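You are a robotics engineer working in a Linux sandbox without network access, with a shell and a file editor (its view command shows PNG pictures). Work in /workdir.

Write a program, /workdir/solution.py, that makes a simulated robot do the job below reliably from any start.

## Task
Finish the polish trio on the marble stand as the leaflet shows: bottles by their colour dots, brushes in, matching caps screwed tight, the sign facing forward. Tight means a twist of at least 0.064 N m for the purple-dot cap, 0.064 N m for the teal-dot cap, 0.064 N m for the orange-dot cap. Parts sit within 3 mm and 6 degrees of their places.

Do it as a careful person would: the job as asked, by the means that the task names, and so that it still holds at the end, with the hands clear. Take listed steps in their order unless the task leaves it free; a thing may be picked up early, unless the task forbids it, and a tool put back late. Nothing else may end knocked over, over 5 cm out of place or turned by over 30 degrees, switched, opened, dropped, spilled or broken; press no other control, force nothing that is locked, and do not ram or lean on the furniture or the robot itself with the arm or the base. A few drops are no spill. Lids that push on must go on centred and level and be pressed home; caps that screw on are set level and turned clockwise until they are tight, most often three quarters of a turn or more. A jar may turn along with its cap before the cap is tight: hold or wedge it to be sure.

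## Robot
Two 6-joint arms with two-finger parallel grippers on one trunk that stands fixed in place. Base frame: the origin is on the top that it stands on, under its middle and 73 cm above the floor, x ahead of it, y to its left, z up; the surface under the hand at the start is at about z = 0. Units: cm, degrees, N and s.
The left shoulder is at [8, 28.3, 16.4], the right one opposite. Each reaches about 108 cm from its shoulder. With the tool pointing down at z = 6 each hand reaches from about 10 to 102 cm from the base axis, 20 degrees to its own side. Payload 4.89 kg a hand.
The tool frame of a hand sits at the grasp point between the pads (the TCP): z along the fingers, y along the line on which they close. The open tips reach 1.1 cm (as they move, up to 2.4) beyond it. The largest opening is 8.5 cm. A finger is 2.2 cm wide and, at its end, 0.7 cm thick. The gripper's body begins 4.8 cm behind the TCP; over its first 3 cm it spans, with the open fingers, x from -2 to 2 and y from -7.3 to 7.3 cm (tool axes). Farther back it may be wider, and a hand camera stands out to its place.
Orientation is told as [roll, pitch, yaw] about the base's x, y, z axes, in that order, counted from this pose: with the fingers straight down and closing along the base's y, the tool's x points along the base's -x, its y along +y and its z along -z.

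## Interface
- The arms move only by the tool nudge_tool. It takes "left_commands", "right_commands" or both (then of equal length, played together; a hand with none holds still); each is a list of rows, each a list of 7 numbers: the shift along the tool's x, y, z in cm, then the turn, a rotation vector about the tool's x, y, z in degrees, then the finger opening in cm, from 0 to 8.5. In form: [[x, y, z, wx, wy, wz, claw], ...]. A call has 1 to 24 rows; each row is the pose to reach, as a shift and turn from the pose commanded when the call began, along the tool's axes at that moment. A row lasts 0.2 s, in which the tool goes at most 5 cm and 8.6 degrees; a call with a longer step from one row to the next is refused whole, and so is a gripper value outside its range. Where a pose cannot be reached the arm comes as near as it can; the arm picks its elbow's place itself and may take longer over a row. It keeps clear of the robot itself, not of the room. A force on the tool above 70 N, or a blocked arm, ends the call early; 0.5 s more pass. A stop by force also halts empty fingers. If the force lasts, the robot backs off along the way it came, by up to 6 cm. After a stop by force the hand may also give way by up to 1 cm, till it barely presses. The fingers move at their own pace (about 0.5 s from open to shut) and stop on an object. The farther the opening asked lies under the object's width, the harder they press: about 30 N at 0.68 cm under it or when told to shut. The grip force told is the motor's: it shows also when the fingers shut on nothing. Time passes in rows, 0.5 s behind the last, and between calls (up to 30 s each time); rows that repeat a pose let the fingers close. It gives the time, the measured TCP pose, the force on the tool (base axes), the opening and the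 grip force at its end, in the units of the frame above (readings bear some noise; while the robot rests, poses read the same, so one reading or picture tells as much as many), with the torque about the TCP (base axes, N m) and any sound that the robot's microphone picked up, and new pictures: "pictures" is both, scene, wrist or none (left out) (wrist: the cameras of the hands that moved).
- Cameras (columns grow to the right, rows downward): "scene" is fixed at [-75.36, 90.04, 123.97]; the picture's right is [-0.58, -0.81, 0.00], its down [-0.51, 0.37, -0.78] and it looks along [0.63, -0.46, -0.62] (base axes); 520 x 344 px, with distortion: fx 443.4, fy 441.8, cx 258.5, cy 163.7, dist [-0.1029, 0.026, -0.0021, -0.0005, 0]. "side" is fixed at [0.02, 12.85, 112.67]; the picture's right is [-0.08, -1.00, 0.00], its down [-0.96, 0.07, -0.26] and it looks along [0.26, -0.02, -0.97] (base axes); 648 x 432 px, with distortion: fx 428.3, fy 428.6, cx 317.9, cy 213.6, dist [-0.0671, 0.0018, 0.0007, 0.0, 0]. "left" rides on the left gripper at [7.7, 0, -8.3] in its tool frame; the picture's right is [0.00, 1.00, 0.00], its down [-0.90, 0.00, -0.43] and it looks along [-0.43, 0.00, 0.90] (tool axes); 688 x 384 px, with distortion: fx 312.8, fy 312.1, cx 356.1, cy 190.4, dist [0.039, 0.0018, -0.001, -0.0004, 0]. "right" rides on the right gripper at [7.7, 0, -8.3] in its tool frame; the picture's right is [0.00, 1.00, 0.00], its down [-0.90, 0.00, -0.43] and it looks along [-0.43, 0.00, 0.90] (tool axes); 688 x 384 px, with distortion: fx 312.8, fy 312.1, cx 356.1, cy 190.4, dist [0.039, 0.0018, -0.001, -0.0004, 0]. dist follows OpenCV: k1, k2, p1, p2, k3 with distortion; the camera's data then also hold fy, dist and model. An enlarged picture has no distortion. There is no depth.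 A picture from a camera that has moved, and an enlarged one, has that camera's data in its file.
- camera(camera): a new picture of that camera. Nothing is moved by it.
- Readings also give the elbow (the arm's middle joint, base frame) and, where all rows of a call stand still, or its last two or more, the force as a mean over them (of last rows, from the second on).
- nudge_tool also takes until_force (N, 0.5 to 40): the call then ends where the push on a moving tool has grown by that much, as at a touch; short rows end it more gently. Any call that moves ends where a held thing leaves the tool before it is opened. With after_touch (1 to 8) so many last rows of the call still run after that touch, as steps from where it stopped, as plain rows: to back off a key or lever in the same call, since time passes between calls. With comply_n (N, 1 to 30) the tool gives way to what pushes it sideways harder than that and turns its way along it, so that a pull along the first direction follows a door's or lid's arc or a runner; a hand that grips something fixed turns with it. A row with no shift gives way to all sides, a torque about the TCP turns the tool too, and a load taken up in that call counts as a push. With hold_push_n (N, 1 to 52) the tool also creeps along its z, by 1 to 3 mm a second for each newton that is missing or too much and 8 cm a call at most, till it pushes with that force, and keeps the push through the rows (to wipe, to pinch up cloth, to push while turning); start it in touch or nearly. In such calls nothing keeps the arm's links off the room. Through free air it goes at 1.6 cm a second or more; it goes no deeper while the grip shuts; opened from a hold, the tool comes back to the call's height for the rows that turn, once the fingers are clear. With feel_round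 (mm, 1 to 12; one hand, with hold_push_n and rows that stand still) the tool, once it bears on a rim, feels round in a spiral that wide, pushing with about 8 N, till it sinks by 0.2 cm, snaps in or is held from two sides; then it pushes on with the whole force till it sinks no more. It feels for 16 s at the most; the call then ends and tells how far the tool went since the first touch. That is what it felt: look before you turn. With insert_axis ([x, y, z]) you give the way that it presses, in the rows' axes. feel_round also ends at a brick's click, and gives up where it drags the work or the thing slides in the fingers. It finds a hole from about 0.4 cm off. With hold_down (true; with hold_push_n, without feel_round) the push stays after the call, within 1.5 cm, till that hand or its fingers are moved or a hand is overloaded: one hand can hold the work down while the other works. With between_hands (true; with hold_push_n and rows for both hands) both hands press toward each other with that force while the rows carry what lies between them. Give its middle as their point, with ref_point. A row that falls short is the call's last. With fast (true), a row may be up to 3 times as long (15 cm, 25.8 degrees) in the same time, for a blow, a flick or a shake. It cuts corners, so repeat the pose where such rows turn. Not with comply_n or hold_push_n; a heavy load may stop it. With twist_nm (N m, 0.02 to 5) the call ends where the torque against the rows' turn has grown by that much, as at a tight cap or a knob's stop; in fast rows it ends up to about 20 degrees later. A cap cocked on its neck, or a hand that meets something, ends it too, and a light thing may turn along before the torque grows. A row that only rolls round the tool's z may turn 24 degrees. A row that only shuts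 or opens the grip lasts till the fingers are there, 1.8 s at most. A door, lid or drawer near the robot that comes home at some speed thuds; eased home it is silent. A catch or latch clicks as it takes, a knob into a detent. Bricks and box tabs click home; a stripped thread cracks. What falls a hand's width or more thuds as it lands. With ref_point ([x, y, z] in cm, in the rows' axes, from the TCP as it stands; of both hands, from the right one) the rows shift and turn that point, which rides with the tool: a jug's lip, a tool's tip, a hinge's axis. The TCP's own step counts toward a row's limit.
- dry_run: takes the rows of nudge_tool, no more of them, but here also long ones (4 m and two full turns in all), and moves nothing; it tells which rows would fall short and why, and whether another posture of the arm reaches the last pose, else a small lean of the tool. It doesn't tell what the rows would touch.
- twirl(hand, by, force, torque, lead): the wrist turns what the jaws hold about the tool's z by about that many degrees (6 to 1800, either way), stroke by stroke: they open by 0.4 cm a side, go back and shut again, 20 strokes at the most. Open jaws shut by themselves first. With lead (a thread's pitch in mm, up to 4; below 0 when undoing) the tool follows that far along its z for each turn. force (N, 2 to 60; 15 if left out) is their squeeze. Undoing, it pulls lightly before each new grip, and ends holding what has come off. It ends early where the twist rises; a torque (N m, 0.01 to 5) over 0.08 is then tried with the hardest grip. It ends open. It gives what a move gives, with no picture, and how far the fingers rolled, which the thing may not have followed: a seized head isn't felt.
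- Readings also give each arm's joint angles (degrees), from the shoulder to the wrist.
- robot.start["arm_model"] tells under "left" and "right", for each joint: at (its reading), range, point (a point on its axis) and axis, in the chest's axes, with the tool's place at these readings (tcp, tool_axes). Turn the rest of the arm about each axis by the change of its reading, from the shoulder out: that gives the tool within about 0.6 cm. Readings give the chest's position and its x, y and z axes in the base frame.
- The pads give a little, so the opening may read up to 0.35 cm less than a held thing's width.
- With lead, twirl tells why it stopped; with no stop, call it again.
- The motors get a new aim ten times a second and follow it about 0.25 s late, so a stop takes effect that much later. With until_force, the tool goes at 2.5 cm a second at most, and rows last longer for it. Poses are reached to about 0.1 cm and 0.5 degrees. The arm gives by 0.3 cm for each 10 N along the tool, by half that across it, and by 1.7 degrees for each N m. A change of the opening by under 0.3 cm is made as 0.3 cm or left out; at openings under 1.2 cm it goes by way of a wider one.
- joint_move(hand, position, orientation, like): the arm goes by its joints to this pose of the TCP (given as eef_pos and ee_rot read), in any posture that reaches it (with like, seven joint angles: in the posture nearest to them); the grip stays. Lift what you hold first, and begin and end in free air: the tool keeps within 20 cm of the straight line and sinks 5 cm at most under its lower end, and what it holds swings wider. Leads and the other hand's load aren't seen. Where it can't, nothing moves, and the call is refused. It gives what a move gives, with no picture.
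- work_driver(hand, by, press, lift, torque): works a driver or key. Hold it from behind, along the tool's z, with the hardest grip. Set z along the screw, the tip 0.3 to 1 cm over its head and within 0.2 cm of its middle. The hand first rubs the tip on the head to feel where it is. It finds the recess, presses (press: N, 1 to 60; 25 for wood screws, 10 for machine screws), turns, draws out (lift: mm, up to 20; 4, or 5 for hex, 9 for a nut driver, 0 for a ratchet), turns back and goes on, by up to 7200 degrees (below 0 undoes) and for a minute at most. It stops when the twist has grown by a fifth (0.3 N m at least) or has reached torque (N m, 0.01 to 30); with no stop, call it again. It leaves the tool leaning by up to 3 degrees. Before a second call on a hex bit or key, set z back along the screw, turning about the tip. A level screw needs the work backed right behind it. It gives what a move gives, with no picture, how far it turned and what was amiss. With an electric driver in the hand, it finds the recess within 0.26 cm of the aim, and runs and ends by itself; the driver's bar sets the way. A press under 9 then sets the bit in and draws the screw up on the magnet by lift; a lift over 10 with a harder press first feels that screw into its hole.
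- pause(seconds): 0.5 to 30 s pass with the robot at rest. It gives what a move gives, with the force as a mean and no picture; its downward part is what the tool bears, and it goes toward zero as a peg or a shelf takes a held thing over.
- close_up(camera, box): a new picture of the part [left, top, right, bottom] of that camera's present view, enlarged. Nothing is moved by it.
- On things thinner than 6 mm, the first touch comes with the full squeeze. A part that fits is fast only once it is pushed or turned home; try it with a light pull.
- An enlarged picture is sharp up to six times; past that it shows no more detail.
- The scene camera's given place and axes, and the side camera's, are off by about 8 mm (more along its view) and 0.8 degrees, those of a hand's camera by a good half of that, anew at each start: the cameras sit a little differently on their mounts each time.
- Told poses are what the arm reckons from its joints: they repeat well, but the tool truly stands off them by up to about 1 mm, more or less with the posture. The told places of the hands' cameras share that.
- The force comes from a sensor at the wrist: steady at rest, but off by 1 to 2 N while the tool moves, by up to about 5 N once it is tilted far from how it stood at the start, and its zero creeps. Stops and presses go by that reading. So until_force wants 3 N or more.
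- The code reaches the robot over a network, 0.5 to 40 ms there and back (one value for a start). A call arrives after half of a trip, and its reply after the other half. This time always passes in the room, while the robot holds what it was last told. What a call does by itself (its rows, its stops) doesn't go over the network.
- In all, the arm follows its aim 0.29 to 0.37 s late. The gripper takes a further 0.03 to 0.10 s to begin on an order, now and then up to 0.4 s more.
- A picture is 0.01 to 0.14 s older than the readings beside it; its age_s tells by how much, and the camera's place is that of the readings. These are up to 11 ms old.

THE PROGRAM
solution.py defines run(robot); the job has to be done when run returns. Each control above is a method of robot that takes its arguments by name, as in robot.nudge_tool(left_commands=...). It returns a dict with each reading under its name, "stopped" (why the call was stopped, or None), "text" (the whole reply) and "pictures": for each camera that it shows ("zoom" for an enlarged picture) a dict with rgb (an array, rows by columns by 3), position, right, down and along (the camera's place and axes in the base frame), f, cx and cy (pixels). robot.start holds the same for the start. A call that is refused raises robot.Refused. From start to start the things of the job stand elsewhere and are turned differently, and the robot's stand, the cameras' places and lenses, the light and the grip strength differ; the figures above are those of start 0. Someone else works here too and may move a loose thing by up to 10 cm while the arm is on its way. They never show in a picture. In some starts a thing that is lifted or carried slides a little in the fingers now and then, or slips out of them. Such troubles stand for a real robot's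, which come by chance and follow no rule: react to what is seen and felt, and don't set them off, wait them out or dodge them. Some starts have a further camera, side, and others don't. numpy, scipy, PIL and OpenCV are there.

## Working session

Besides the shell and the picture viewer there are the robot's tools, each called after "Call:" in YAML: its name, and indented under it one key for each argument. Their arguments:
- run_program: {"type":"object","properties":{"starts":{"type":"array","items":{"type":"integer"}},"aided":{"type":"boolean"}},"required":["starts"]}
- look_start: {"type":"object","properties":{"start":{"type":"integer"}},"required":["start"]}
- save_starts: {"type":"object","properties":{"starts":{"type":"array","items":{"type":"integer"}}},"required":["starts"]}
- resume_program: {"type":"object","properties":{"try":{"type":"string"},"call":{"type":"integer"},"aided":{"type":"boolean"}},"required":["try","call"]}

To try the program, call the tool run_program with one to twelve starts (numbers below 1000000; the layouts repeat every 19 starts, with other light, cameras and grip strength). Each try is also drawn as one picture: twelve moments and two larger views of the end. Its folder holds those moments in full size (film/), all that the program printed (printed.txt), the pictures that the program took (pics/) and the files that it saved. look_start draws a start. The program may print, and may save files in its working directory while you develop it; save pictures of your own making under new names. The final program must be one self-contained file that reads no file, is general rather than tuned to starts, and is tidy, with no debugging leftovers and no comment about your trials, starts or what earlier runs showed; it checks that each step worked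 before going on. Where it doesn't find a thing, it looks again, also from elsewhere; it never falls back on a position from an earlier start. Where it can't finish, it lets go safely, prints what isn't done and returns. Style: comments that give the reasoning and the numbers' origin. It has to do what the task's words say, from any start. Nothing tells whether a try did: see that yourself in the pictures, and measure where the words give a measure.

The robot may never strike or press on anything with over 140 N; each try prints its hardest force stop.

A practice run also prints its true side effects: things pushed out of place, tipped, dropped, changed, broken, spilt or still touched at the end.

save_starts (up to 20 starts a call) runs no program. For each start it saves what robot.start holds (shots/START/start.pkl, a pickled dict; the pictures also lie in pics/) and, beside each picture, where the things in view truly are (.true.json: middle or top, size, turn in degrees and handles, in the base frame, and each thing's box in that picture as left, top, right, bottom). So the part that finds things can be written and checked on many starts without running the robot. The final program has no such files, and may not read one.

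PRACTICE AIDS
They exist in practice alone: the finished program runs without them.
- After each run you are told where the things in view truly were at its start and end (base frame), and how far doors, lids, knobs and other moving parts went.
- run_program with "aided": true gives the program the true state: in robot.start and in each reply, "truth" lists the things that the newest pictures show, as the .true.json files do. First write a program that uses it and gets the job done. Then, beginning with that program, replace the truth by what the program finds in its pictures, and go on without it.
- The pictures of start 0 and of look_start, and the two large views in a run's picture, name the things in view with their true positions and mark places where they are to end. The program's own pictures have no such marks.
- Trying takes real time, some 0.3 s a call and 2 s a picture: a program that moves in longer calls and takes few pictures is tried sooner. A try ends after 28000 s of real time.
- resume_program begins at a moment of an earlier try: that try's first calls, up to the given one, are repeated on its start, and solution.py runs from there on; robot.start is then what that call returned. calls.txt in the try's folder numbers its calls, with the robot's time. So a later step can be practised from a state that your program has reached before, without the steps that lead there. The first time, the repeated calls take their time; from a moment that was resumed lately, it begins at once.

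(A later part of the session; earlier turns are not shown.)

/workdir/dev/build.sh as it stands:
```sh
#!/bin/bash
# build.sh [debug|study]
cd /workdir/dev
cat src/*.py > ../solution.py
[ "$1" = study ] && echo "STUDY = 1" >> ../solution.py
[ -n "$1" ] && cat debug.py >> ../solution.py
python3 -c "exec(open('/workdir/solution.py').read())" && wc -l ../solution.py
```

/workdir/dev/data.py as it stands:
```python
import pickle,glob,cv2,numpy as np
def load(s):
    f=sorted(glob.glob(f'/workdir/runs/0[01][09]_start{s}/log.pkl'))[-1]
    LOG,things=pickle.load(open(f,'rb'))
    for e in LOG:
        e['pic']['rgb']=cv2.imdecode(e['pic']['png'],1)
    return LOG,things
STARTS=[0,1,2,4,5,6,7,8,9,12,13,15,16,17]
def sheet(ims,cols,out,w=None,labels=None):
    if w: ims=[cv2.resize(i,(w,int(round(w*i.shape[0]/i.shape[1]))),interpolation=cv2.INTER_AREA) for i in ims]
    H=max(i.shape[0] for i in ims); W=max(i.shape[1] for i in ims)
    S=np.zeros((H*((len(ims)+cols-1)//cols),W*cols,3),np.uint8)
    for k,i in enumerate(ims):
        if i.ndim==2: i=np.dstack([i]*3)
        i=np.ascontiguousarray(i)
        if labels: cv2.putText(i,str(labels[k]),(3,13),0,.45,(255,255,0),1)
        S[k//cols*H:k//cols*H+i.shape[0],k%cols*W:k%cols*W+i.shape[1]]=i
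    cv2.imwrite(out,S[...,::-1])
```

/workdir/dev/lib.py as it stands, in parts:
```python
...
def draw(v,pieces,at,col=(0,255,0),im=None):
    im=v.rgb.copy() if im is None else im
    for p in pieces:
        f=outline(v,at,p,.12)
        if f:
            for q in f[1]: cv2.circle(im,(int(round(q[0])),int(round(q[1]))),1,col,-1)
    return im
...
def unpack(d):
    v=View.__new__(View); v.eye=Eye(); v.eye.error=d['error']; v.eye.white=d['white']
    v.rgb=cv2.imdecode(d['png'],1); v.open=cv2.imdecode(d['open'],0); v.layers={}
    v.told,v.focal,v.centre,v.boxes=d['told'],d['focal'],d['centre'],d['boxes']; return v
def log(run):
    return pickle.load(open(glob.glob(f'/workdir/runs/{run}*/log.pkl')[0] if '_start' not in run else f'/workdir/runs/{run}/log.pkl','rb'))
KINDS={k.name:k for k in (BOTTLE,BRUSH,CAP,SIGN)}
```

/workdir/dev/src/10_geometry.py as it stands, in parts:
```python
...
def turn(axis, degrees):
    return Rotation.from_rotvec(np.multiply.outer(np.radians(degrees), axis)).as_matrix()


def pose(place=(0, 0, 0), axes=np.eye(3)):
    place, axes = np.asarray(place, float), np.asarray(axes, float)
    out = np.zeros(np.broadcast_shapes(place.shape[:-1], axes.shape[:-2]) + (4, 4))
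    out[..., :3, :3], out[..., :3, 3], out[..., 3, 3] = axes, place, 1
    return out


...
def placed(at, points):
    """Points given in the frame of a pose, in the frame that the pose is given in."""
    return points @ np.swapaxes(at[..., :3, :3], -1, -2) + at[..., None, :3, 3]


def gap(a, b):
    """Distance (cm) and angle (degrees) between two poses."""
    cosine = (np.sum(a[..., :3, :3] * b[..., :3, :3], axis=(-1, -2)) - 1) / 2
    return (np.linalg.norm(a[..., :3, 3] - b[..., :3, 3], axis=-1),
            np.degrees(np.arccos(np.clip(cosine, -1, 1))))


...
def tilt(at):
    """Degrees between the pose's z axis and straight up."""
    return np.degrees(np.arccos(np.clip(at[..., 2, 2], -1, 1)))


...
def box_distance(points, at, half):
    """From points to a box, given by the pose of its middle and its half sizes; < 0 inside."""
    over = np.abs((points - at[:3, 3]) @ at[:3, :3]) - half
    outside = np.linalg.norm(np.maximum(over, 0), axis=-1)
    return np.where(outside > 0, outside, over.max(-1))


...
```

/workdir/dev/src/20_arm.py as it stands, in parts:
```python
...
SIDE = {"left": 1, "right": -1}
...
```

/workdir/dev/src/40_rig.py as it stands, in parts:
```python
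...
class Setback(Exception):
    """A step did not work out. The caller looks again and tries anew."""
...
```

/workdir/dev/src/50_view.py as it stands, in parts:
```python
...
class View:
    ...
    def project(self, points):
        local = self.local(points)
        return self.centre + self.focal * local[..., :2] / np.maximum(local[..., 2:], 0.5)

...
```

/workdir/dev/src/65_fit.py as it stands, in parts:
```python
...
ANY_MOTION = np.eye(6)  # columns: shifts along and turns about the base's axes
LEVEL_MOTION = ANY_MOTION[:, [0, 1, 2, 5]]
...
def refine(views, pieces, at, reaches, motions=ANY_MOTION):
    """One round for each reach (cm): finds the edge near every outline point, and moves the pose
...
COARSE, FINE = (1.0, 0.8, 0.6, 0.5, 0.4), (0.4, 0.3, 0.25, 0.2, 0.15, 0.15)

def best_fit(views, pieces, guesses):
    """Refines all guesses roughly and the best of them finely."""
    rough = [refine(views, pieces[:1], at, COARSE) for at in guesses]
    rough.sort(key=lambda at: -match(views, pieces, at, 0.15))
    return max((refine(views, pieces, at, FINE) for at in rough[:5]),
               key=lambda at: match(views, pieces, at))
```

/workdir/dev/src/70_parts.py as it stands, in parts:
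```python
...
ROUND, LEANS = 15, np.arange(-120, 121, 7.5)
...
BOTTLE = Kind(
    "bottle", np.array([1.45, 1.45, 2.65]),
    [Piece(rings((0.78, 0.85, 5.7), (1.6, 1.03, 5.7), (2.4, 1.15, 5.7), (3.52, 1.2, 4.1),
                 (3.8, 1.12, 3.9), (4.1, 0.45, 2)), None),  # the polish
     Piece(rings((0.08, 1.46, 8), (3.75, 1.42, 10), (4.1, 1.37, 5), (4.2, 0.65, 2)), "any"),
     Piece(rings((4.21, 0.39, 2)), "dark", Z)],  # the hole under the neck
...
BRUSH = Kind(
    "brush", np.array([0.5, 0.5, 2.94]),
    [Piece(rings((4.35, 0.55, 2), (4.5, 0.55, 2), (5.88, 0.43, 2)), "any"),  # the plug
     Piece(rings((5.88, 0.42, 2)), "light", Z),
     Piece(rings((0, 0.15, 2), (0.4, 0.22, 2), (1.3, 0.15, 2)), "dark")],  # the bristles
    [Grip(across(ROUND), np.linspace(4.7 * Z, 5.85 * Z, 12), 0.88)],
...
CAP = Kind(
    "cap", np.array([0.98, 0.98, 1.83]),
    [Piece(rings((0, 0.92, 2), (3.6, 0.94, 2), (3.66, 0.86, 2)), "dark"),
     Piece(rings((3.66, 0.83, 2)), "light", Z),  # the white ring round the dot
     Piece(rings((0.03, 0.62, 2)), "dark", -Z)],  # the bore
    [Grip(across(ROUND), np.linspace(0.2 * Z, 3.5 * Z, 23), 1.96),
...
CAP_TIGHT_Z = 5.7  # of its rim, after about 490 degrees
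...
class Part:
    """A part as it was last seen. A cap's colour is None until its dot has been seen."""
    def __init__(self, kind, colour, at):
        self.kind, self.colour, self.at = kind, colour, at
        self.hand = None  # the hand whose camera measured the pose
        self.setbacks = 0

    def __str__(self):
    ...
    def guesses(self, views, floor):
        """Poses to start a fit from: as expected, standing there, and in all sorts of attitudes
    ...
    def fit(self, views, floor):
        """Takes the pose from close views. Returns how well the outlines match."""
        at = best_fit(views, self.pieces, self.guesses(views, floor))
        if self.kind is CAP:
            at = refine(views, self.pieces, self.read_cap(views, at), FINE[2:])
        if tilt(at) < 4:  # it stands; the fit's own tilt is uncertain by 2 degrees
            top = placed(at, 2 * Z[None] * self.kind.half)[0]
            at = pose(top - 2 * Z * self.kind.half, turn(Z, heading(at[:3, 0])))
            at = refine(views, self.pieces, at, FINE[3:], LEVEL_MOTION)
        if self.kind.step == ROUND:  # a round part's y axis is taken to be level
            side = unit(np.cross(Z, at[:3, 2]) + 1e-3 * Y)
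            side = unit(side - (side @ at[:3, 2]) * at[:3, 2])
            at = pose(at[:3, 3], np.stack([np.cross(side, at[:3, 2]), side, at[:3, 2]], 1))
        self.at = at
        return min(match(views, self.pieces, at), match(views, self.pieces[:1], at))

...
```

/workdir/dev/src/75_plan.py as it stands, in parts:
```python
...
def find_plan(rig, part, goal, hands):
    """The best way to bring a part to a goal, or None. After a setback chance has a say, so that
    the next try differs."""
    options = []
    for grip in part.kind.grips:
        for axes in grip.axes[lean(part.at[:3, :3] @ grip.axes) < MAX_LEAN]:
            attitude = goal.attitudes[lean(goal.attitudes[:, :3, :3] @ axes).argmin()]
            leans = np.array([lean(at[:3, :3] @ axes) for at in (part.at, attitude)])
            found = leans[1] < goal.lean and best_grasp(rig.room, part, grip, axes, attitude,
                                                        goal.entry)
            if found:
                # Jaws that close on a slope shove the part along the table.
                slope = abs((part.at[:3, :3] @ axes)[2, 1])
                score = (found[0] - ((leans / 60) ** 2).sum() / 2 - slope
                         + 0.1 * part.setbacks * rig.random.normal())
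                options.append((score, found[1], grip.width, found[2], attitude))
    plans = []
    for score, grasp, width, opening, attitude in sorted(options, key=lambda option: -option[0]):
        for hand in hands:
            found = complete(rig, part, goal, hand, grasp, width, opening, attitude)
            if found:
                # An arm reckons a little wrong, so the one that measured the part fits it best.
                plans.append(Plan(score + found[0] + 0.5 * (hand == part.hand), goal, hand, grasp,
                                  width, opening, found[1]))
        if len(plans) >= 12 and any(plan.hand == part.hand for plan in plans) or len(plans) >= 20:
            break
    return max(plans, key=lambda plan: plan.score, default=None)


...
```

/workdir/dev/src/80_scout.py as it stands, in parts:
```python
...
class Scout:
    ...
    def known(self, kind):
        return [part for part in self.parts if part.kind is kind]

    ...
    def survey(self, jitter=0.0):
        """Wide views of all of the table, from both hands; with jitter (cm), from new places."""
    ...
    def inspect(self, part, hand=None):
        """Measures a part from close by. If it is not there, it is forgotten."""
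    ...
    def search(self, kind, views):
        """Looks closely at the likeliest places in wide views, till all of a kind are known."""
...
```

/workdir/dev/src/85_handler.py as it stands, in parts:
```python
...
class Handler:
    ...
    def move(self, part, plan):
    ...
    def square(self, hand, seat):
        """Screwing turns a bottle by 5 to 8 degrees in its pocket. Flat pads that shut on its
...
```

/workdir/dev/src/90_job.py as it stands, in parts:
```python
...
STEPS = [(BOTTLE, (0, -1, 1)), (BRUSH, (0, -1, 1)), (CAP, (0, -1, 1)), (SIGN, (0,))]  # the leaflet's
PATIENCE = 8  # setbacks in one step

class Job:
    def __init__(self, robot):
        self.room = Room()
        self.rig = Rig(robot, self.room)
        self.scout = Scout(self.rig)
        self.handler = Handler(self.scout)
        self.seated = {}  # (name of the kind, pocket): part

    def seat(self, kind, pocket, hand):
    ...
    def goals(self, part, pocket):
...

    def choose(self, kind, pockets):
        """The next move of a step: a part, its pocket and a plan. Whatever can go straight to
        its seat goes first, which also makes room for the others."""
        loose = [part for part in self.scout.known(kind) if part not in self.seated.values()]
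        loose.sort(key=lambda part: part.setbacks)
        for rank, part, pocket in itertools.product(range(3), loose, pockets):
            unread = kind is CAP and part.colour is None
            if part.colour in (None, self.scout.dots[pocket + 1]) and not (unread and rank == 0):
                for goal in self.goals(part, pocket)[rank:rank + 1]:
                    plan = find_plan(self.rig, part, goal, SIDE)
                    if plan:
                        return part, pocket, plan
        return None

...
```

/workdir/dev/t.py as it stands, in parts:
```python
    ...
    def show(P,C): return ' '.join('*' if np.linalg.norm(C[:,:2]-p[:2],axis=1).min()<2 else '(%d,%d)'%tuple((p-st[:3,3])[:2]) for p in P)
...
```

```bash
cd /workdir && grep -v "inhand \(grip\|lifted\|hover\)" runs/014_start5/printed.txt | sed 's/TRUE [a-z -]* d=/T/' | cut -c1-170 | sed -n '12,200p'
```

```text
[82 139s] searched cap ['purple cap', 'teal cap', 'orange cap']
[82 139s] choose 1.4s ('purple bottle', 1, 'seat', 'left')
[82 139s] MOVE purple bottle -> seat left score=4.46 lean 0/0 open 4.9 grasp [-0.2   0.    4.33] target [30.07  5.61  1.44]
[85 146s]    stays True off=0.03 q=0.93 T[-0.04 -0.05  0.03] yaw -74.0 tilt 0
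[101 173s]    inhand down w=2.96 f=23.4 dtool=[-0.02 -0.03  0.01] tilt exp 0 T[ 0.02 -0.03 -0.01] yaw -90.0 tilt 0
[101 173s]    lowered short=0.02 force=[0.3, -0.1, 0.2]
[109 184s]    fit purple bottle n=3 q=0.99 mid=[30.14  5.61  4.01] tilt=0 yaw=1.5 0.7s T[-0.04 -0.01  0.09] yaw -90.0 tilt 0
[109 184s] choose 1.5s ('teal bottle', 0, 'seat', 'left')
[109 184s] MOVE teal bottle -> seat left score=4.39 lean 0/0 open 4.9 grasp [0.   0.2  4.33] target [30.09  0.01  1.44]
[112 191s]    stays True off=0.03 q=0.97 T[-0.03  0.01  0.06] yaw 114.0 tilt 0
[129 219s]    inhand down w=2.96 f=23.2 dtool=[ 0.09 -0.04 -0.02] tilt exp 0 T[-0.09 -0.04  0.02] yaw 90.0 tilt 0
[129 219s]    lowered short=-0.01 force=[0.1, 0.0, 0.5]
[137 232s]    fit teal bottle n=3 q=0.98 mid=[30.01  0.05  4.03] tilt=0 yaw=91.3 0.6s T[-0.11 -0.05  0.07] yaw 90.0 tilt 0
[137 232s] choose 1.6s ('orange bottle', -1, 'seat', 'left')
[137 232s] MOVE orange bottle -> seat left score=4.41 lean 0/0 open 4.9 grasp [ 0.2  -0.    4.33] target [30.1  -5.59  1.44]
[140 239s]    stays True off=0.01 q=0.98 T[-0.09 -0.    0.06] yaw 159.0 tilt 0
[157 267s]    inhand down w=2.96 f=23.5 dtool=[ 0.08 -0.05 -0.07] tilt exp 0 T[-0.08 -0.05  0.07] yaw 180.0 tilt 0
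[157 267s]    lowered short=-0.06 force=[0.6, 0.1, 0.7]
[165 281s]    fit orange bottle n=3 q=0.99 mid=[30.02 -5.57  4.05] tilt=0 yaw=-179.1 0.7s T[-0.02 -0.03  0.05] yaw 180.0 tilt 0
[165 281s] choose 8.4s ('brush', 0, 'seat', 'right')
[172 307s]    fit brush n=3 q=0.81 mid=[ 29.02 -24.27   4.32] tilt=0 yaw=0.0 0.4s T[-0.12 -0.03  0.08] yaw -96.0 tilt 0
[172 307s] MOVE brush -> seat right score=4.71 lean 0/0 open 2.9 grasp [0.   0.   7.27] target [30.11  0.02  2.45]
[175 318s]    stays True off=0.06 q=0.80 T[-0.12 -0.03  0.08] yaw -96.0 tilt 0
[193 351s]    inhand down w=0.88 f=19.3 dtool=[ 0.2  -0.06 -0.01] tilt exp 0 T[-0.18 -0.11  0.01] yaw -82.0 tilt 0
[193 351s]    lowered short=-0.10 force=[0.3, 0.2, 0.9]
[201 362s]    fit brush n=3 q=0.83 mid=[29.95 -0.1   5.27] tilt=4 yaw=63.4 0.3s T[-0.05  0.1   0.03] yaw -82.0 tilt 0
Trying again: brush: it does not sit in its place
[201 362s] choose 8.7s ('brush', 0, 'seat', 'right')
[207 380s]    fit brush n=3 q=0.82 mid=[ 29.48 -20.07   4.35] tilt=0 yaw=0.0 0.4s T[-0.08 -0.03  0.05] yaw -96.0 tilt 0
[207 380s] MOVE brush -> seat right score=4.68 lean 0/0 open 2.9 grasp [0.   0.   7.27] target [30.11  0.02  2.45]
[210 391s]    stays True off=0.05 q=0.81 T[-0.08 -0.03  0.05] yaw -96.0 tilt 0
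[222 408s]    inhand down w=0.88 f=18.6 dtool=[0.07 0.05 0.02] tilt exp 0 T[-0.08 -0.04 -0.02] yaw -51.0 tilt 0
[222 408s]    lowered short=5.73 force=[0.2, 0.1, 0.8]
[231 430s]    lowered short=-0.01 force=[0.3, 0.0, 0.2]
Trying again: brush: it came to rest 5.7 cm too high
[233 433s] choose 9.2s ('brush', 0, 'seat', 'right')
[239 451s]    fit brush n=3 q=0.90 mid=[ 29.94 -15.9    4.34] tilt=0 yaw=0.0 0.4s T[-0.14  0.    0.06] yaw -96.0 tilt 0
[239 451s] MOVE brush -> seat right score=4.69 lean 0/0 open 2.9 grasp [0.   0.   7.27] target [30.11  0.02  2.45]
[242 467s]    stays True off=0.03 q=0.86 T[-0.14  0.    0.06] yaw -96.0 tilt 0
[254 482s]    inhand down w=0.88 f=19.3 dtool=[ 0.03 -0.01 -0.06] tilt exp 0 T[-0.01 -0.03  0.06] yaw -81.0 tilt 0
[254 482s]    lowered short=5.65 force=[0.2, 0.3, 1.1]
[263 504s]    lowered short=-0.10 force=[0.7, -0.1, 0.1]
Trying again: brush: it came to rest 5.6 cm too high
[265 508s] choose 7.5s ('brush', 0, 'seat', 'left')
[272 534s]    fit brush n=3 q=0.73 mid=[30.5  -0.32  5.26] tilt=13 yaw=141.0 0.4s T[-0.6   0.42  0.04] yaw -82.0 tilt 0
[272 534s] MOVE brush -> seat left score=4.84 lean 6/8 open 2.9 grasp [-0.27 -0.07  7.41] target [30.09  0.01  2.44]
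[275 544s]    stays False off=0.36 q=0.61 T[-0.6   0.42  0.04] yaw -82.0 tilt 0
Trying again: brush: it is no longer where it was
[275 544s] choose 8.6s ('brush', 0, 'seat', 'right')
[282 570s]    fit brush n=3 q=0.81 mid=[ 29.55 -20.05   4.34] tilt=0 yaw=0.0 0.4s T[-0.15 -0.05  0.06] yaw -96.0 tilt 0
[282 570s] MOVE brush -> seat right score=4.90 lean 0/0 open 2.9 grasp [0.   0.   7.27] target [30.11  0.02  2.45]
[285 582s]    stays True off=0.02 q=0.82 T[-0.15 -0.05  0.06] yaw -96.0 tilt 0
[297 599s]    inhand down w=0.88 f=19.3 dtool=[ 0.08 -0.06  0.02] tilt exp 0 T[-0.1  -0.04 -0.02] yaw -95.0 tilt 0
[297 599s]    lowered short=5.73 force=[0.2, 0.4, 0.7]
[306 621s]    lowered short=-0.01 force=[0.5, 0.3, 0.7]
Trying again: brush: it came to rest 5.7 cm too high
[308 624s] choose 9.9s ('brush', 0, 'seat', 'right')
[314 641s]    fit brush n=3 q=0.81 mid=[ 30.04 -15.82   4.3 ] tilt=0 yaw=0.0 0.4s T[-0.14  0.02  0.1 ] yaw -96.0 tilt 0
[314 641s] MOVE brush -> seat right score=4.82 lean 0/0 open 2.9 grasp [0.   0.   7.27] target [30.11  0.02  2.45]
[317 656s]    stays True off=0.05 q=0.82 T[-0.14  0.02  0.1 ] yaw -96.0 tilt 0
[329 673s]    inhand down w=0.88 f=19.8 dtool=[ 0.16  0.03 -0.02] tilt exp 0 T[-0.15 -0.05  0.02] yaw -65.0 tilt 0
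[329 673s]    lowered short=5.69 force=[0.4, -0.1, 1.5]
[338 695s]    lowered short=-0.01 force=[0.9, 0.2, 0.1]
Trying again: brush: it came to rest 5.7 cm too high
[340 698s] choose 7.2s ('brush', 0, 'seat', 'right')
[346 713s]    fit brush n=3 q=0.79 mid=[29.87 -0.04  5.27] tilt=5 yaw=45.0 0.4s T[0.03 0.14 0.03] yaw -82.0 tilt 0
[346 713s] MOVE brush -> seat right score=5.08 lean 10/7 open 2.9 grasp [ 0.08 -0.29  7.55] target [30.11  0.02  2.45]
[349 726s]    stays True off=0.03 q=0.90 T[0.03 0.14 0.03] yaw -82.0 tilt 0
[365 747s]    inhand down w=0.88 f=19.1 dtool=[-0.05  0.07  0.01] tilt exp 0 T[ 0.08  0.04 -0.02] yaw -80.0 tilt 3
[365 747s]    lowered short=4.23 force=[0.1, -0.3, 0.0]
[372 758s]    lowered short=4.34 force=[0.8, 0.4, 0.6]
Trying again: brush: it came to rest 4.2 cm too high
[374 762s] choose 8.8s ('brush', 0, 'seat', 'left')
[381 788s]    fit brush n=3 q=0.50 mid=[ 29.36 -19.77   4.1 ] tilt=15 yaw=-63.9 0.3s T[ 0.14 -0.33  0.3 ] yaw -95.0 tilt 0
[383 792s]    fit brush n=4 q=0.80 mid=[ 29.36 -20.21   4.34] tilt=5 yaw=51.0 0.4s T[0.14 0.11 0.06] yaw -95.0 tilt 0
[383 792s] MOVE brush -> seat left score=5.12 lean 12/15 open 2.9 grasp [-0.42  0.42  7.5 ] target [30.09  0.01  2.44]
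[386 804s]    stays True off=0.03 q=0.82 T[0.14 0.11 0.06] yaw -95.0 tilt 0
[402 826s]    inhand down w=0.88 f=19.3 dtool=[ 0.03 -0.06  0.08] tilt exp 0 T[-0.01  0.08 -0.07] yaw -56.0 tilt 4
[402 826s]    lowered short=4.28 force=[-0.7, -0.7, 0.2]
[411 848s]    lowered short=0.05 force=[-1.0, 0.0, 0.6]
Trying again: brush: it came to rest 4.3 cm too high
[413 851s] choose 9.7s ('brush', 0, 'seat', 'right')
[421 879s]    fit brush n=3 q=0.83 mid=[ 30.03 -15.81   4.33] tilt=0 yaw=0.0 0.4s T[-0.13 -0.09  0.07] yaw -96.0 tilt 0
[421 879s] MOVE brush -> seat right score=5.23 lean 8/8 open 2.9 grasp [-0.24  0.14  7.41] target [30.11  0.02  2.45]
[424 894s]    stays True off=0.05 q=0.86 T[-0.13 -0.09  0.07] yaw -96.0 tilt 0
[442 926s]    inhand down w=0.88 f=19.0 dtool=[-0.08  0.08 -0.04] tilt exp 0 T[-0.12  0.    0.03] yaw -110.0 tilt 2
[442 926s]    lowered short=-0.12 force=[0.5, 1.1, 0.5]
[451 940s]    fit brush n=3 q=0.83 mid=[30.06  0.12  5.2 ] tilt=0 yaw=0.0 0.4s T[-0.06 -0.02  0.1 ] yaw -114.0 tilt 0
[451 940s] choose 20.9s ('brush', -1, 'seat', 'right')
[457 970s]    fit brush n=3 q=0.83 mid=[ 29.57 -20.24   4.38] tilt=5 yaw=105.7 0.4s T[-0.17  0.14  0.02] yaw -95.0 tilt 0
[457 970s] MOVE brush -> seat right score=5.33 lean 5/0 open 2.9 grasp [0.   0.   7.42] target [30.1  -5.58  2.45]
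[461 986s]    stays True off=0.07 q=0.86 T[-0.17  0.14  0.02] yaw -95.0 tilt 0
[477 1008s]    inhand down w=0.88 f=18.9 dtool=[-0.08  0.07  0.04] tilt exp 0 T[-0.09  0.05 -0.04] yaw -65.0 tilt 4
[477 1008s]    lowered short=4.25 force=[0.7, -0.2, 0.5]
[486 1029s]    lowered short=-0.01 force=[0.7, 0.7, 0.9]
Trying again: brush: it came to rest 4.2 cm too high
Not done: not every brush could be put in
[488 1032s] END cpu 211
```

```bash
cd /workdir && cat > dev/t2.py <<'EOF'
exec(open('dev/lib.py').read())
L=log('014_start5'); ims=[];lab=[]
for e in L:
    if e['tag']=='inhand' and e['kind']=='brush' and e['n'] in (181,183,185,193): 
        im=cv2.imdecode(e['pic']['png'],1); ims.append(cv2.resize(im[170:384,256:456],None,fx=1.5,fy=1.5)); lab.append(str(e['n'])+e['what']); print(e['true'])
sheet(ims,4,'dev/b.png',None,lab)
ims=[];lab=[]
for e in L:
    if e['tag']=='fit' and e['kind']=='brush' and e['n'] in (172,201,272,457):
        p=Part(KINDS[e['kind']],e['colour'],e['at']); V=[unpack(d) for d in e['views']]
        for v in V:
            c=v.project(placed(e['at'],np.array([[0,0,4.5]])))[0].astype(int); im=draw(v,p.pieces,e['at'])
            x,y=np.clip(c[0]-100,0,488),np.clip(c[1]-100,0,184)
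            ims.append(im[y:y+200,x:x+200]); lab.append(e['n'])
sheet(ims,6,'dev/a.png',200,lab)
a=cv2.imread('dev/a.png'); b=cv2.imread('dev/b.png'); cv2.imwrite('dev/a.png',np.vstack([a,cv2.resize(b,(1200,int(b.shape[0]*1200/b.shape[1])))]))
EOF
python3 dev/t2.py
```

```text
{'name': 'polish brush', 'centre': [28.9, -24.2, 4.4], 'size': [1.1, 1.1, 5.9], 'yaw': -97.0, 'tilt': 0, 'foot_top_z': [1.4, 7.3]}
{'name': 'polish brush', 'centre': [28.8, -24.2, 10.5], 'size': [1.1, 1.1, 5.9], 'yaw': -97.0, 'tilt': 1, 'foot_top_z': [7.6, 13.5]}
{'name': 'polish brush', 'centre': [29.9, -0.1, 11.8], 'size': [1.1, 1.1, 5.9], 'yaw': -82.0, 'tilt': 0, 'foot_top_z': [8.9, 14.7]}
{'name': 'polish brush', 'centre': [29.9, 0.0, 5.3], 'size': [1.1, 1.1, 5.9], 'yaw': -82.0, 'tilt': 0, 'foot_top_z': [2.4, 8.2]}
```

View /workdir/dev/a.png

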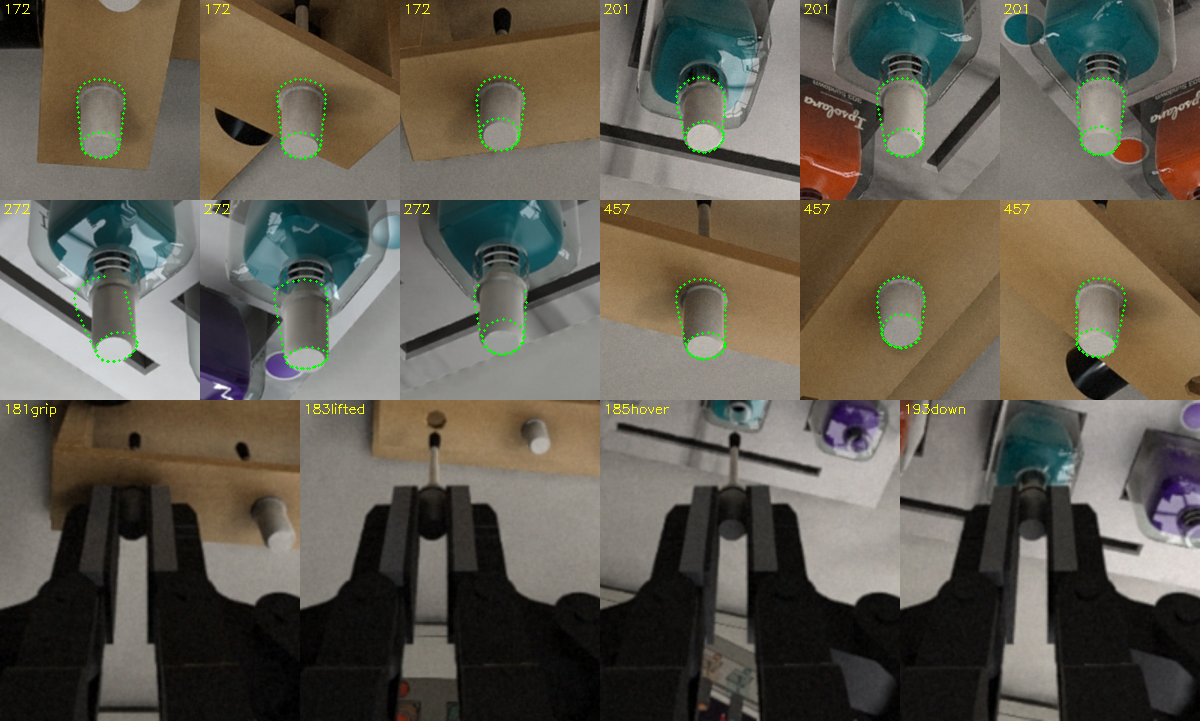

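```bash
cd /workdir/dev && python3 - <<'EOF'
p='/workdir/dev/src/65_fit.py'; s=open(p).read()
s=s.replace('''def best_fit(views, pieces, guesses):''','''def best_fit(views, pieces, guesses, motions=ANY_MOTION):''')
s=s.replace("pieces[:1], at, COARSE)","pieces[:1], at, COARSE, motions)").replace("refine(views, pieces, at, FINE) for","refine(views, pieces, at, FINE, motions) for")
open(p,'w').write(s)
p='/workdir/dev/src/70_parts.py'; s=open(p).read()
s=s.replace('''        at = best_fit(views, self.pieces, self.guesses(views, floor))
''','''        # A brush in a hole hangs straight from its flange; the short plug would not tell a tilt.
        hanging = self.kind is BRUSH and tilt(self.at) < 1
        at = best_fit(views, self.pieces, self.guesses(views, floor),
                      LEVEL_MOTION if hanging else ANY_MOTION)
''')
s=s.replace("(4.35, 0.55, 2), (4.5, 0.55, 2), (5.88, 0.43, 2)","(4.35, 0.5, 2), (5.88, 0.44, 2)")
s=s.replace('''        self.setbacks = 0
''','''        self.tight = False
        self.setbacks = 0
''')
open(p,'w').write(s)
p='/workdir/dev/src/75_plan.py'; s=open(p).read()
s=s.replace("((leans / 60) ** 2).sum() / 2 - slope","leans.sum() / 120 - slope")
open(p,'w').write(s)
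p='/workdir/dev/src/90_job.py'; s=open(p).read()
s=s.replace('''        self.seated = {}  # (name of the kind, pocket): part
''','')
i=s.index('    def choose'); j=s.index('def run')
s=s[:i]+'''    def belongs(self, part, pocket):
        return part.colour in (None, self.scout.dots[pocket + 1])

    def sits(self, part, pocket):
        """Whether a part was last seen in its final place. The task allows 3 mm and 6 degrees."""
        if not (part.hand and self.belongs(part, pocket) and part.tight == (part.kind is CAP)):
            return False
        seat = self.seat(part.kind, pocket, part.hand)
        if part.kind is CAP:
            seat[2, 3] = CAP_TIGHT_Z
        cm, degrees = gap(part.at, seat @ pose(axes=turn(Z, np.arange(0, 360, part.kind.step))))
        return cm[0] < 0.3 and (tilt(part.at) if part.kind.step == ROUND else degrees.min()) < 6

    def empty(self, kind, pockets):
        return [pocket for pocket in pockets
                if not any(self.sits(part, pocket) for part in self.scout.known(kind))]

    def choose(self, kind, pockets):
        """The next move of a step: a part, its pocket and a plan. Whatever can go straight to
        its seat goes first, which also makes room for the others."""
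        loose = [part for part in self.scout.known(kind)
                 if not any(self.sits(part, pocket) for pocket in (-1, 0, 1))]
        loose.sort(key=lambda part: part.setbacks)
        for rank, part, pocket in itertools.product(range(3), loose, pockets):
            seat = self.seat(kind, pocket, "left")[:3, 3] + Z * kind.half[2]
            blocked = any(box_distance(seat, *other.box) < 1.5
                          for other in loose if other is not part)
            unread = kind is CAP and part.colour is None
            if self.belongs(part, pocket) and (rank > 0 or not (blocked or unread)):
                for goal in self.goals(part, pocket)[rank:rank + 1]:
                    plan = find_plan(self.rig, part, goal, SIDE)
                    if plan:
                        return part, pocket, plan
        return None

    def advance(self, kind, pockets):
        chosen = self.choose(kind, pockets)
        if not chosen:
            views = self.scout.survey(jitter=2.0)
            self.scout.search(kind, views)
            raise Setback(f"no {kind.name} could be reached")
        part, pocket, plan = chosen
        try:
            if part.hand != plan.hand:
                if not self.scout.inspect(part, plan.hand):
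                    raise Setback("it is no longer where it was")
                if self.sits(part, pocket):
                    return
                plan = find_plan(self.rig, part, plan.goal, [plan.hand])
                if not plan:
                    raise Setback("no grasp")
            self.handler.move(part, plan)
            if part.tight:
                self.handler.square(plan.hand, self.seat(BOTTLE, pocket, plan.hand))
            if not self.scout.inspect(part, plan.hand):
                raise Setback("it is not where it was put")
            if plan.goal.name == "seat" and not self.sits(part, pocket):
                raise Setback("it does not sit in its place")
        except Setback as why:
            part.setbacks += 1
            part.hand = None
            raise Setback(f"{part}: {why}")

    def finish(self, kind, pockets):
        setbacks = 0
        for _ in range(4 * len(pockets) + PATIENCE):
            if not self.empty(kind, pockets):
                return
            try:
                self.advance(kind, self.empty(kind, pockets))
            except Setback as why:
                print("Trying again:", why)
                setbacks += 1
                if setbacks > PATIENCE:
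                    break
        raise Setback(f"not every {kind.name} could be put in")


'''+s[j:]
s=s.replace("PATIENCE = 8","PATIENCE = 4")
open(p,'w').write(s)
EOF
cat > show.sh <<'EOF'
#!/bin/bash
# show.sh run [grep -v pattern]
grep -v "${2:-inhand \(grip\|lifted\|hover\)\|stays True\|choose}" /workdir/runs/$1/printed.txt | sed 's/TRUE [a-z -]* d=/T/' | cut -c1-${3:-190}
EOF
chmod +x show.sh; ./build.sh study
```

```text
1652 ../solution.py
```

Call:
run_program:
  starts: [5,2]
  aided: true

```text
start 5: the program ran to its end; ended at 1264 s after 592 calls; force stops 0; side effects: none; picture: runs/015_start5/film.png
truly, at the start (base frame, cm): open polish bottle middle [28.7, 16.6, 3.3], turned -74.0 degrees; polish brush middle [29.8, -15.9, 4.4], turned -96.0 degrees; open polish bottle middle [23.5, 25.1, 3.3], turned 114.0 degrees; polish brush middle [29.4, -20.1, 4.4], turned -96.0 degrees; open polish bottle middle [22.2, 14.6, 3.3], turned 159.0 degrees; polish brush middle [28.9, -24.3, 4.4], turned -96.0 degrees; header sign middle [35.1, 21.6, 6.4], turned -82.0 degrees; purple-dot cap middle [22.4, -14.8, 2.5], turned -96.0 degrees; teal-dot cap middle [16.7, -16.6, 1.6], turned -126.0 degrees; orange-dot cap middle [25.4, -25.2, 1.6], turned -180.0 degrees; leaflet middle [58.4, 61.5, 13.3], turned -90.0 degrees; knurled knob middle [38.5, 52.5, 0.7], turned -90.0 degrees; leaflet middle [56.9, -10.5, 13.3], turned -92.0 degrees; swatch stick middle [39.9, 39.8, 1.8], turned -89.0 degrees; swatch stick middle [36.3, 39.8, 1.8], turned -90.0 degrees; spacer collar middle [41.0, 61.5, 0.5], turned -90.0 degrees
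truly, at the end (base frame, cm): open polish bottle middle [30.1, 5.6, 4.1], turned -91.0 degrees; polish brush middle [30.0, 5.6, 5.3], turned -49.0 degrees; open polish bottle middle [30.0, 0.0, 4.1], turned 84.0 degrees; polish brush middle [30.0, -5.6, 5.3], turned -73.0 degrees; open polish bottle middle [30.0, -5.6, 4.1], turned 175.0 degrees; polish brush middle [30.0, 0.0, 5.3], turned -56.0 degrees; header sign middle [35.1, 21.6, 6.4], turned -82.0 degrees; purple-dot cap middle [30.1, 5.6, 7.5], turned 82.0 degrees; teal-dot cap middle [30.0, 0.0, 7.5], turned -113.0 degrees; orange-dot cap middle [30.0, -5.6, 7.5], turned 65.0 degrees; bottle board middle [28.1, 20.6, 1.3], turned -82.0 degrees; swatch stick middle [36.3, 39.8, 1.8], turned -90.0 degrees; swatch stick middle [32.6, 39.8, 1.8], turned -91.0 degrees; swatch stick middle [39.9, 39.8, 1.8], turned -89.0 degrees; swatch stick middle [29.4, 39.8, 1.8], turned -89.0 degrees; swatch stick middle [25.8, 39.8, 1.8], turned -90.0 degrees
e to the torque asked for
[546 1191s]    fit teal cap n=3 q=0.77 mid=[30.04 -0.    7.52] tilt=0 yaw=0.0 0.8s TRUE teal-dot cap d=[-0.04  0.   -0.02] yaw -113.0 tilt 0
[546 1191s] choose 0.3s ('sign', 0, 'seat', 'left')
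[552 1199s]    fit sign n=3 q=0.99 mid=[35.18 21.62  6.24] tilt=0 yaw=7.4 0.1s TRUE header sign d=[-0.08 -0.02  0.16] yaw -82.0 tilt 0
[552 1199s] MOVE sign -> seat left score=5.07 lean 0/0 open 2.3 grasp [ 0.   -0.   10.93] target [33.99 -0.01  1.41]
[555 1205s]    stays False off=0.00 q=0.00 TRUE header sign d=[-0.08 -0.02  0.16] yaw -82.0 tilt 0
Trying again: sign: it is no longer where it was
[555 1205s] choose 0.3s ('sign', 0, 'seat', 'right')
[562 1221s]    fit sign n=3 q=0.99 mid=[35.22 21.64  6.27] tilt=0 yaw=7.9 0.1s TRUE header sign d=[-0.12 -0.04  0.13] yaw -82.0 tilt 0
[562 1221s] MOVE sign -> seat right score=5.02 lean 0/0 open 2.3 grasp [ 0.   -0.   10.93] target [34.02  0.04  1.47]
[565 1226s]    stays False off=0.00 q=0.00 TRUE header sign d=[-0.12 -0.04  0.13] yaw -82.0 tilt 0
Trying again: sign: it is no longer where it was
[565 1226s] choose 0.3s ('sign', 0, 'seat', 'right')
[571 1234s]    fit sign n=3 q=0.99 mid=[35.22 21.64  6.29] tilt=0 yaw=7.8 0.1s TRUE header sign d=[-0.12 -0.04  0.11] yaw -82.0 tilt 0
[571 1234s] MOVE sign -> seat right score=4.87 lean 0/0 open 2.3 grasp [ 0.   -0.   10.93] target [34.02  0.04  1.47]
[574 1238s]    stays False off=0.00 q=0.00 TRUE header sign d=[-0.12 -0.04  0.11] yaw -82.0 tilt 0
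Trying again: sign: it is no longer where it was
[574 1238s] choose 0.3s ('sign', 0, 'seat', 'right')
[580 1246s]    fit sign n=3 q=0.99 mid=[35.23 21.64  6.28] tilt=0 yaw=7.9 0.1s TRUE header sign d=[-0.13 -0.04  0.12] yaw -82.0 tilt 0
[580 1246s] MOVE sign -> seat right score=5.08 lean 0/0 open 2.3 grasp [ 0.   -0.   10.93] target [34.02  0.04  1.47]
[583 1251s]    stays False off=0.00 q=0.00 TRUE header sign d=[-0.13 -0.04  0.12] yaw -82.0 tilt 0
Trying again: sign: it is no longer where it was
[583 1251s] choose 0.3s ('sign', 0, 'seat', 'right')
[589 1260s]    fit sign n=3 q=0.99 mid=[35.25 21.61  6.26] tilt=0 yaw=8.2 0.1s TRUE header sign d=[-0.15 -0.01  0.14] yaw -82.0 tilt 0
[589 1260s] MOVE sign -> seat right score=5.32 lean 0/0 open 2.3 grasp [ 0.   -0.   10.93] target [34.02  0.04  1.47]
[592 1264s]    stays False off=0.00 q=0.00 TRUE header sign d=[-0.15 -0.01  0.14] yaw -82.0 tilt 0
Trying again: sign: it is no longer where it was
Not done: not every sign could be put in
[592 1264s] END cpu 120

start 2: the program ran to its end; ended at 1135 s after 529 calls; force stops 0; side effects: none; picture: runs/015_start2/film.png
truly, at the start (base frame, cm): open polish bottle middle [31.2, 13.9, 3.3], turned 172.0 degrees; open polish bottle middle [33.5, 22.3, 3.3], turned -94.0 degrees; open polish bottle middle [18.3, 13.4, 2.7], turned 169.0 degrees; header sign middle [41.6, 18.4, 6.4], turned -88.0 degrees; purple-dot cap middle [34.6, -16.3, 1.0], turned 123.0 degrees; teal-dot cap middle [28.3, -27.6, 2.5], turned -83.0 degrees; orange-dot cap middle [7.8, -22.4, 1.0], turned -139.0 degrees; leaflet middle [59.3, -3.0, 13.3], turned -88.0 degrees; leaflet middle [58.4, 56.5, 13.3], turned -90.0 degrees; swatch stick middle [39.9, 34.8, 1.8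], turned -89.0 degrees; swatch stick middle [36.3, 34.8, 1.8], turned -90.0 degrees; brush rack middle [35.0, -26.7, 2.9], turned -83.0 degrees; knurled knob middle [38.5, 47.5, 0.7], turned -90.0 degrees; swatch stick middle [32.6, 34.8, 1.8], turned -91.0 degrees; marble bottle stand middle [31.0, -5.0, 1.4], turned -90.0 degrees; stick rest middle [31.0, 35.0, 0.8], turned -90.0 degrees
truly, at the end (base frame, cm): open polish bottle middle [30.1, 0.6, 4.1], turned 179.0 degrees; open polish bottle middle [30.0, -5.0, 4.1], turned -93.0 degrees; open polish bottle middle [30.0, -10.6, 4.1], turned 176.0 degrees; header sign middle [41.6, 18.4, 6.4], turned -88.0 degrees; purple-dot cap middle [30.1, 0.6, 7.5], turned -71.0 degrees; teal-dot cap middle [30.0, -5.0, 7.5], turned 95.0 degrees; orange-dot cap middle [30.0, -10.6, 7.5], turned -165.0 degrees; bottle board middle [34.6, 18.1, 1.3], turned -88.0 degrees; swatch stick middle [39.9, 34.8, 1.8], turned -89.0 degrees; swatch stick middle [36.3, 34.8, 1.8], turned -90.0 degrees; swatch stick middle [32.6, 34.8, 1.8], turned -91.0 degrees; swatch stick middle [29.4, 34.8, 1.8], turned -89.0 degrees; stick rest middle [31.0, 35.0, 0.8], turned -90.0 degrees; swatch stick middle [25.8, 34.8, 1.8], turned -90.0 degrees; leaflet middle [59.3, -3.0, 13.3], turned -88.0 degrees; swatch stick middle [22.1, 34.8, 1.8], turned -91.0 degrees
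se to the torque asked for
[484 1066s]    fit orange cap n=3 q=0.79 mid=[ 30.05 -10.59   7.47] tilt=0 yaw=0.0 0.8s TRUE orange-dot cap d=[-0.05 -0.01  0.03] yaw -165.0 tilt 0
[484 1066s] choose 0.3s ('sign', 0, 'seat', 'left')
[490 1076s]    fit sign n=3 q=1.00 mid=[41.73 18.4   6.2 ] tilt=0 yaw=1.7 0.1s TRUE header sign d=[-0.13 -0.    0.2 ] yaw -88.0 tilt 0
[490 1076s] MOVE sign -> seat left score=5.06 lean 0/0 open 2.3 grasp [ 0.   -0.   10.93] target [33.94 -5.02  1.38]
[493 1082s]    stays False off=0.00 q=0.00 TRUE header sign d=[-0.13 -0.    0.2 ] yaw -88.0 tilt 0
Trying again: sign: it is no longer where it was
[493 1082s] choose 0.2s ('sign', 0, 'seat', 'left')
[499 1090s]    fit sign n=3 q=1.00 mid=[41.71 18.34  6.21] tilt=0 yaw=2.3 0.1s TRUE header sign d=[-0.11  0.06  0.19] yaw -88.0 tilt 0
[499 1090s] MOVE sign -> seat left score=4.96 lean 0/0 open 2.3 grasp [ 0.   -0.   10.93] target [33.94 -5.02  1.38]
[502 1095s]    stays False off=0.00 q=0.00 TRUE header sign d=[-0.11  0.06  0.19] yaw -88.0 tilt 0
Trying again: sign: it is no longer where it was
[502 1095s] choose 0.3s ('sign', 0, 'seat', 'left')
[508 1103s]    fit sign n=3 q=1.00 mid=[41.72 18.34  6.23] tilt=0 yaw=2.2 0.1s TRUE header sign d=[-0.12  0.06  0.17] yaw -88.0 tilt 0
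[508 1103s] MOVE sign -> seat left score=5.21 lean 0/0 open 2.3 grasp [ 0.   -0.   10.93] target [33.94 -5.02  1.38]
[511 1108s]    stays False off=0.00 q=0.00 TRUE header sign d=[-0.12  0.06  0.17] yaw -88.0 tilt 0
Trying again: sign: it is no longer where it was
[511 1108s] choose 0.3s ('sign', 0, 'seat', 'left')
[517 1116s]    fit sign n=3 q=1.00 mid=[41.7  18.33  6.23] tilt=0 yaw=2.2 0.1s TRUE header sign d=[-0.1   0.07  0.17] yaw -88.0 tilt 0
[517 1116s] MOVE sign -> seat left score=5.00 lean 0/0 open 2.3 grasp [ 0.   -0.   10.93] target [33.94 -5.02  1.38]
[520 1121s]    stays False off=0.00 q=0.00 TRUE header sign d=[-0.1   0.07  0.17] yaw -88.0 tilt 0
Trying again: sign: it is no longer where it was
[520 1121s] choose 0.3s ('sign', 0, 'seat', 'left')
[526 1130s]    fit sign n=3 q=0.99 mid=[41.73 18.34  6.18] tilt=0 yaw=2.3 0.1s TRUE header sign d=[-0.13  0.06  0.22] yaw -88.0 tilt 0
[526 1130s] MOVE sign -> seat left score=4.83 lean 0/0 open 2.3 grasp [ 0.   -0.   10.93] target [33.94 -5.02  1.38]
[529 1135s]    stays False off=0.00 q=0.00 TRUE header sign d=[-0.13  0.06  0.22] yaw -88.0 tilt 0
Trying again: sign: it is no longer where it was
Not done: not every sign could be put in
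[529 1135s] END cpu 114
```

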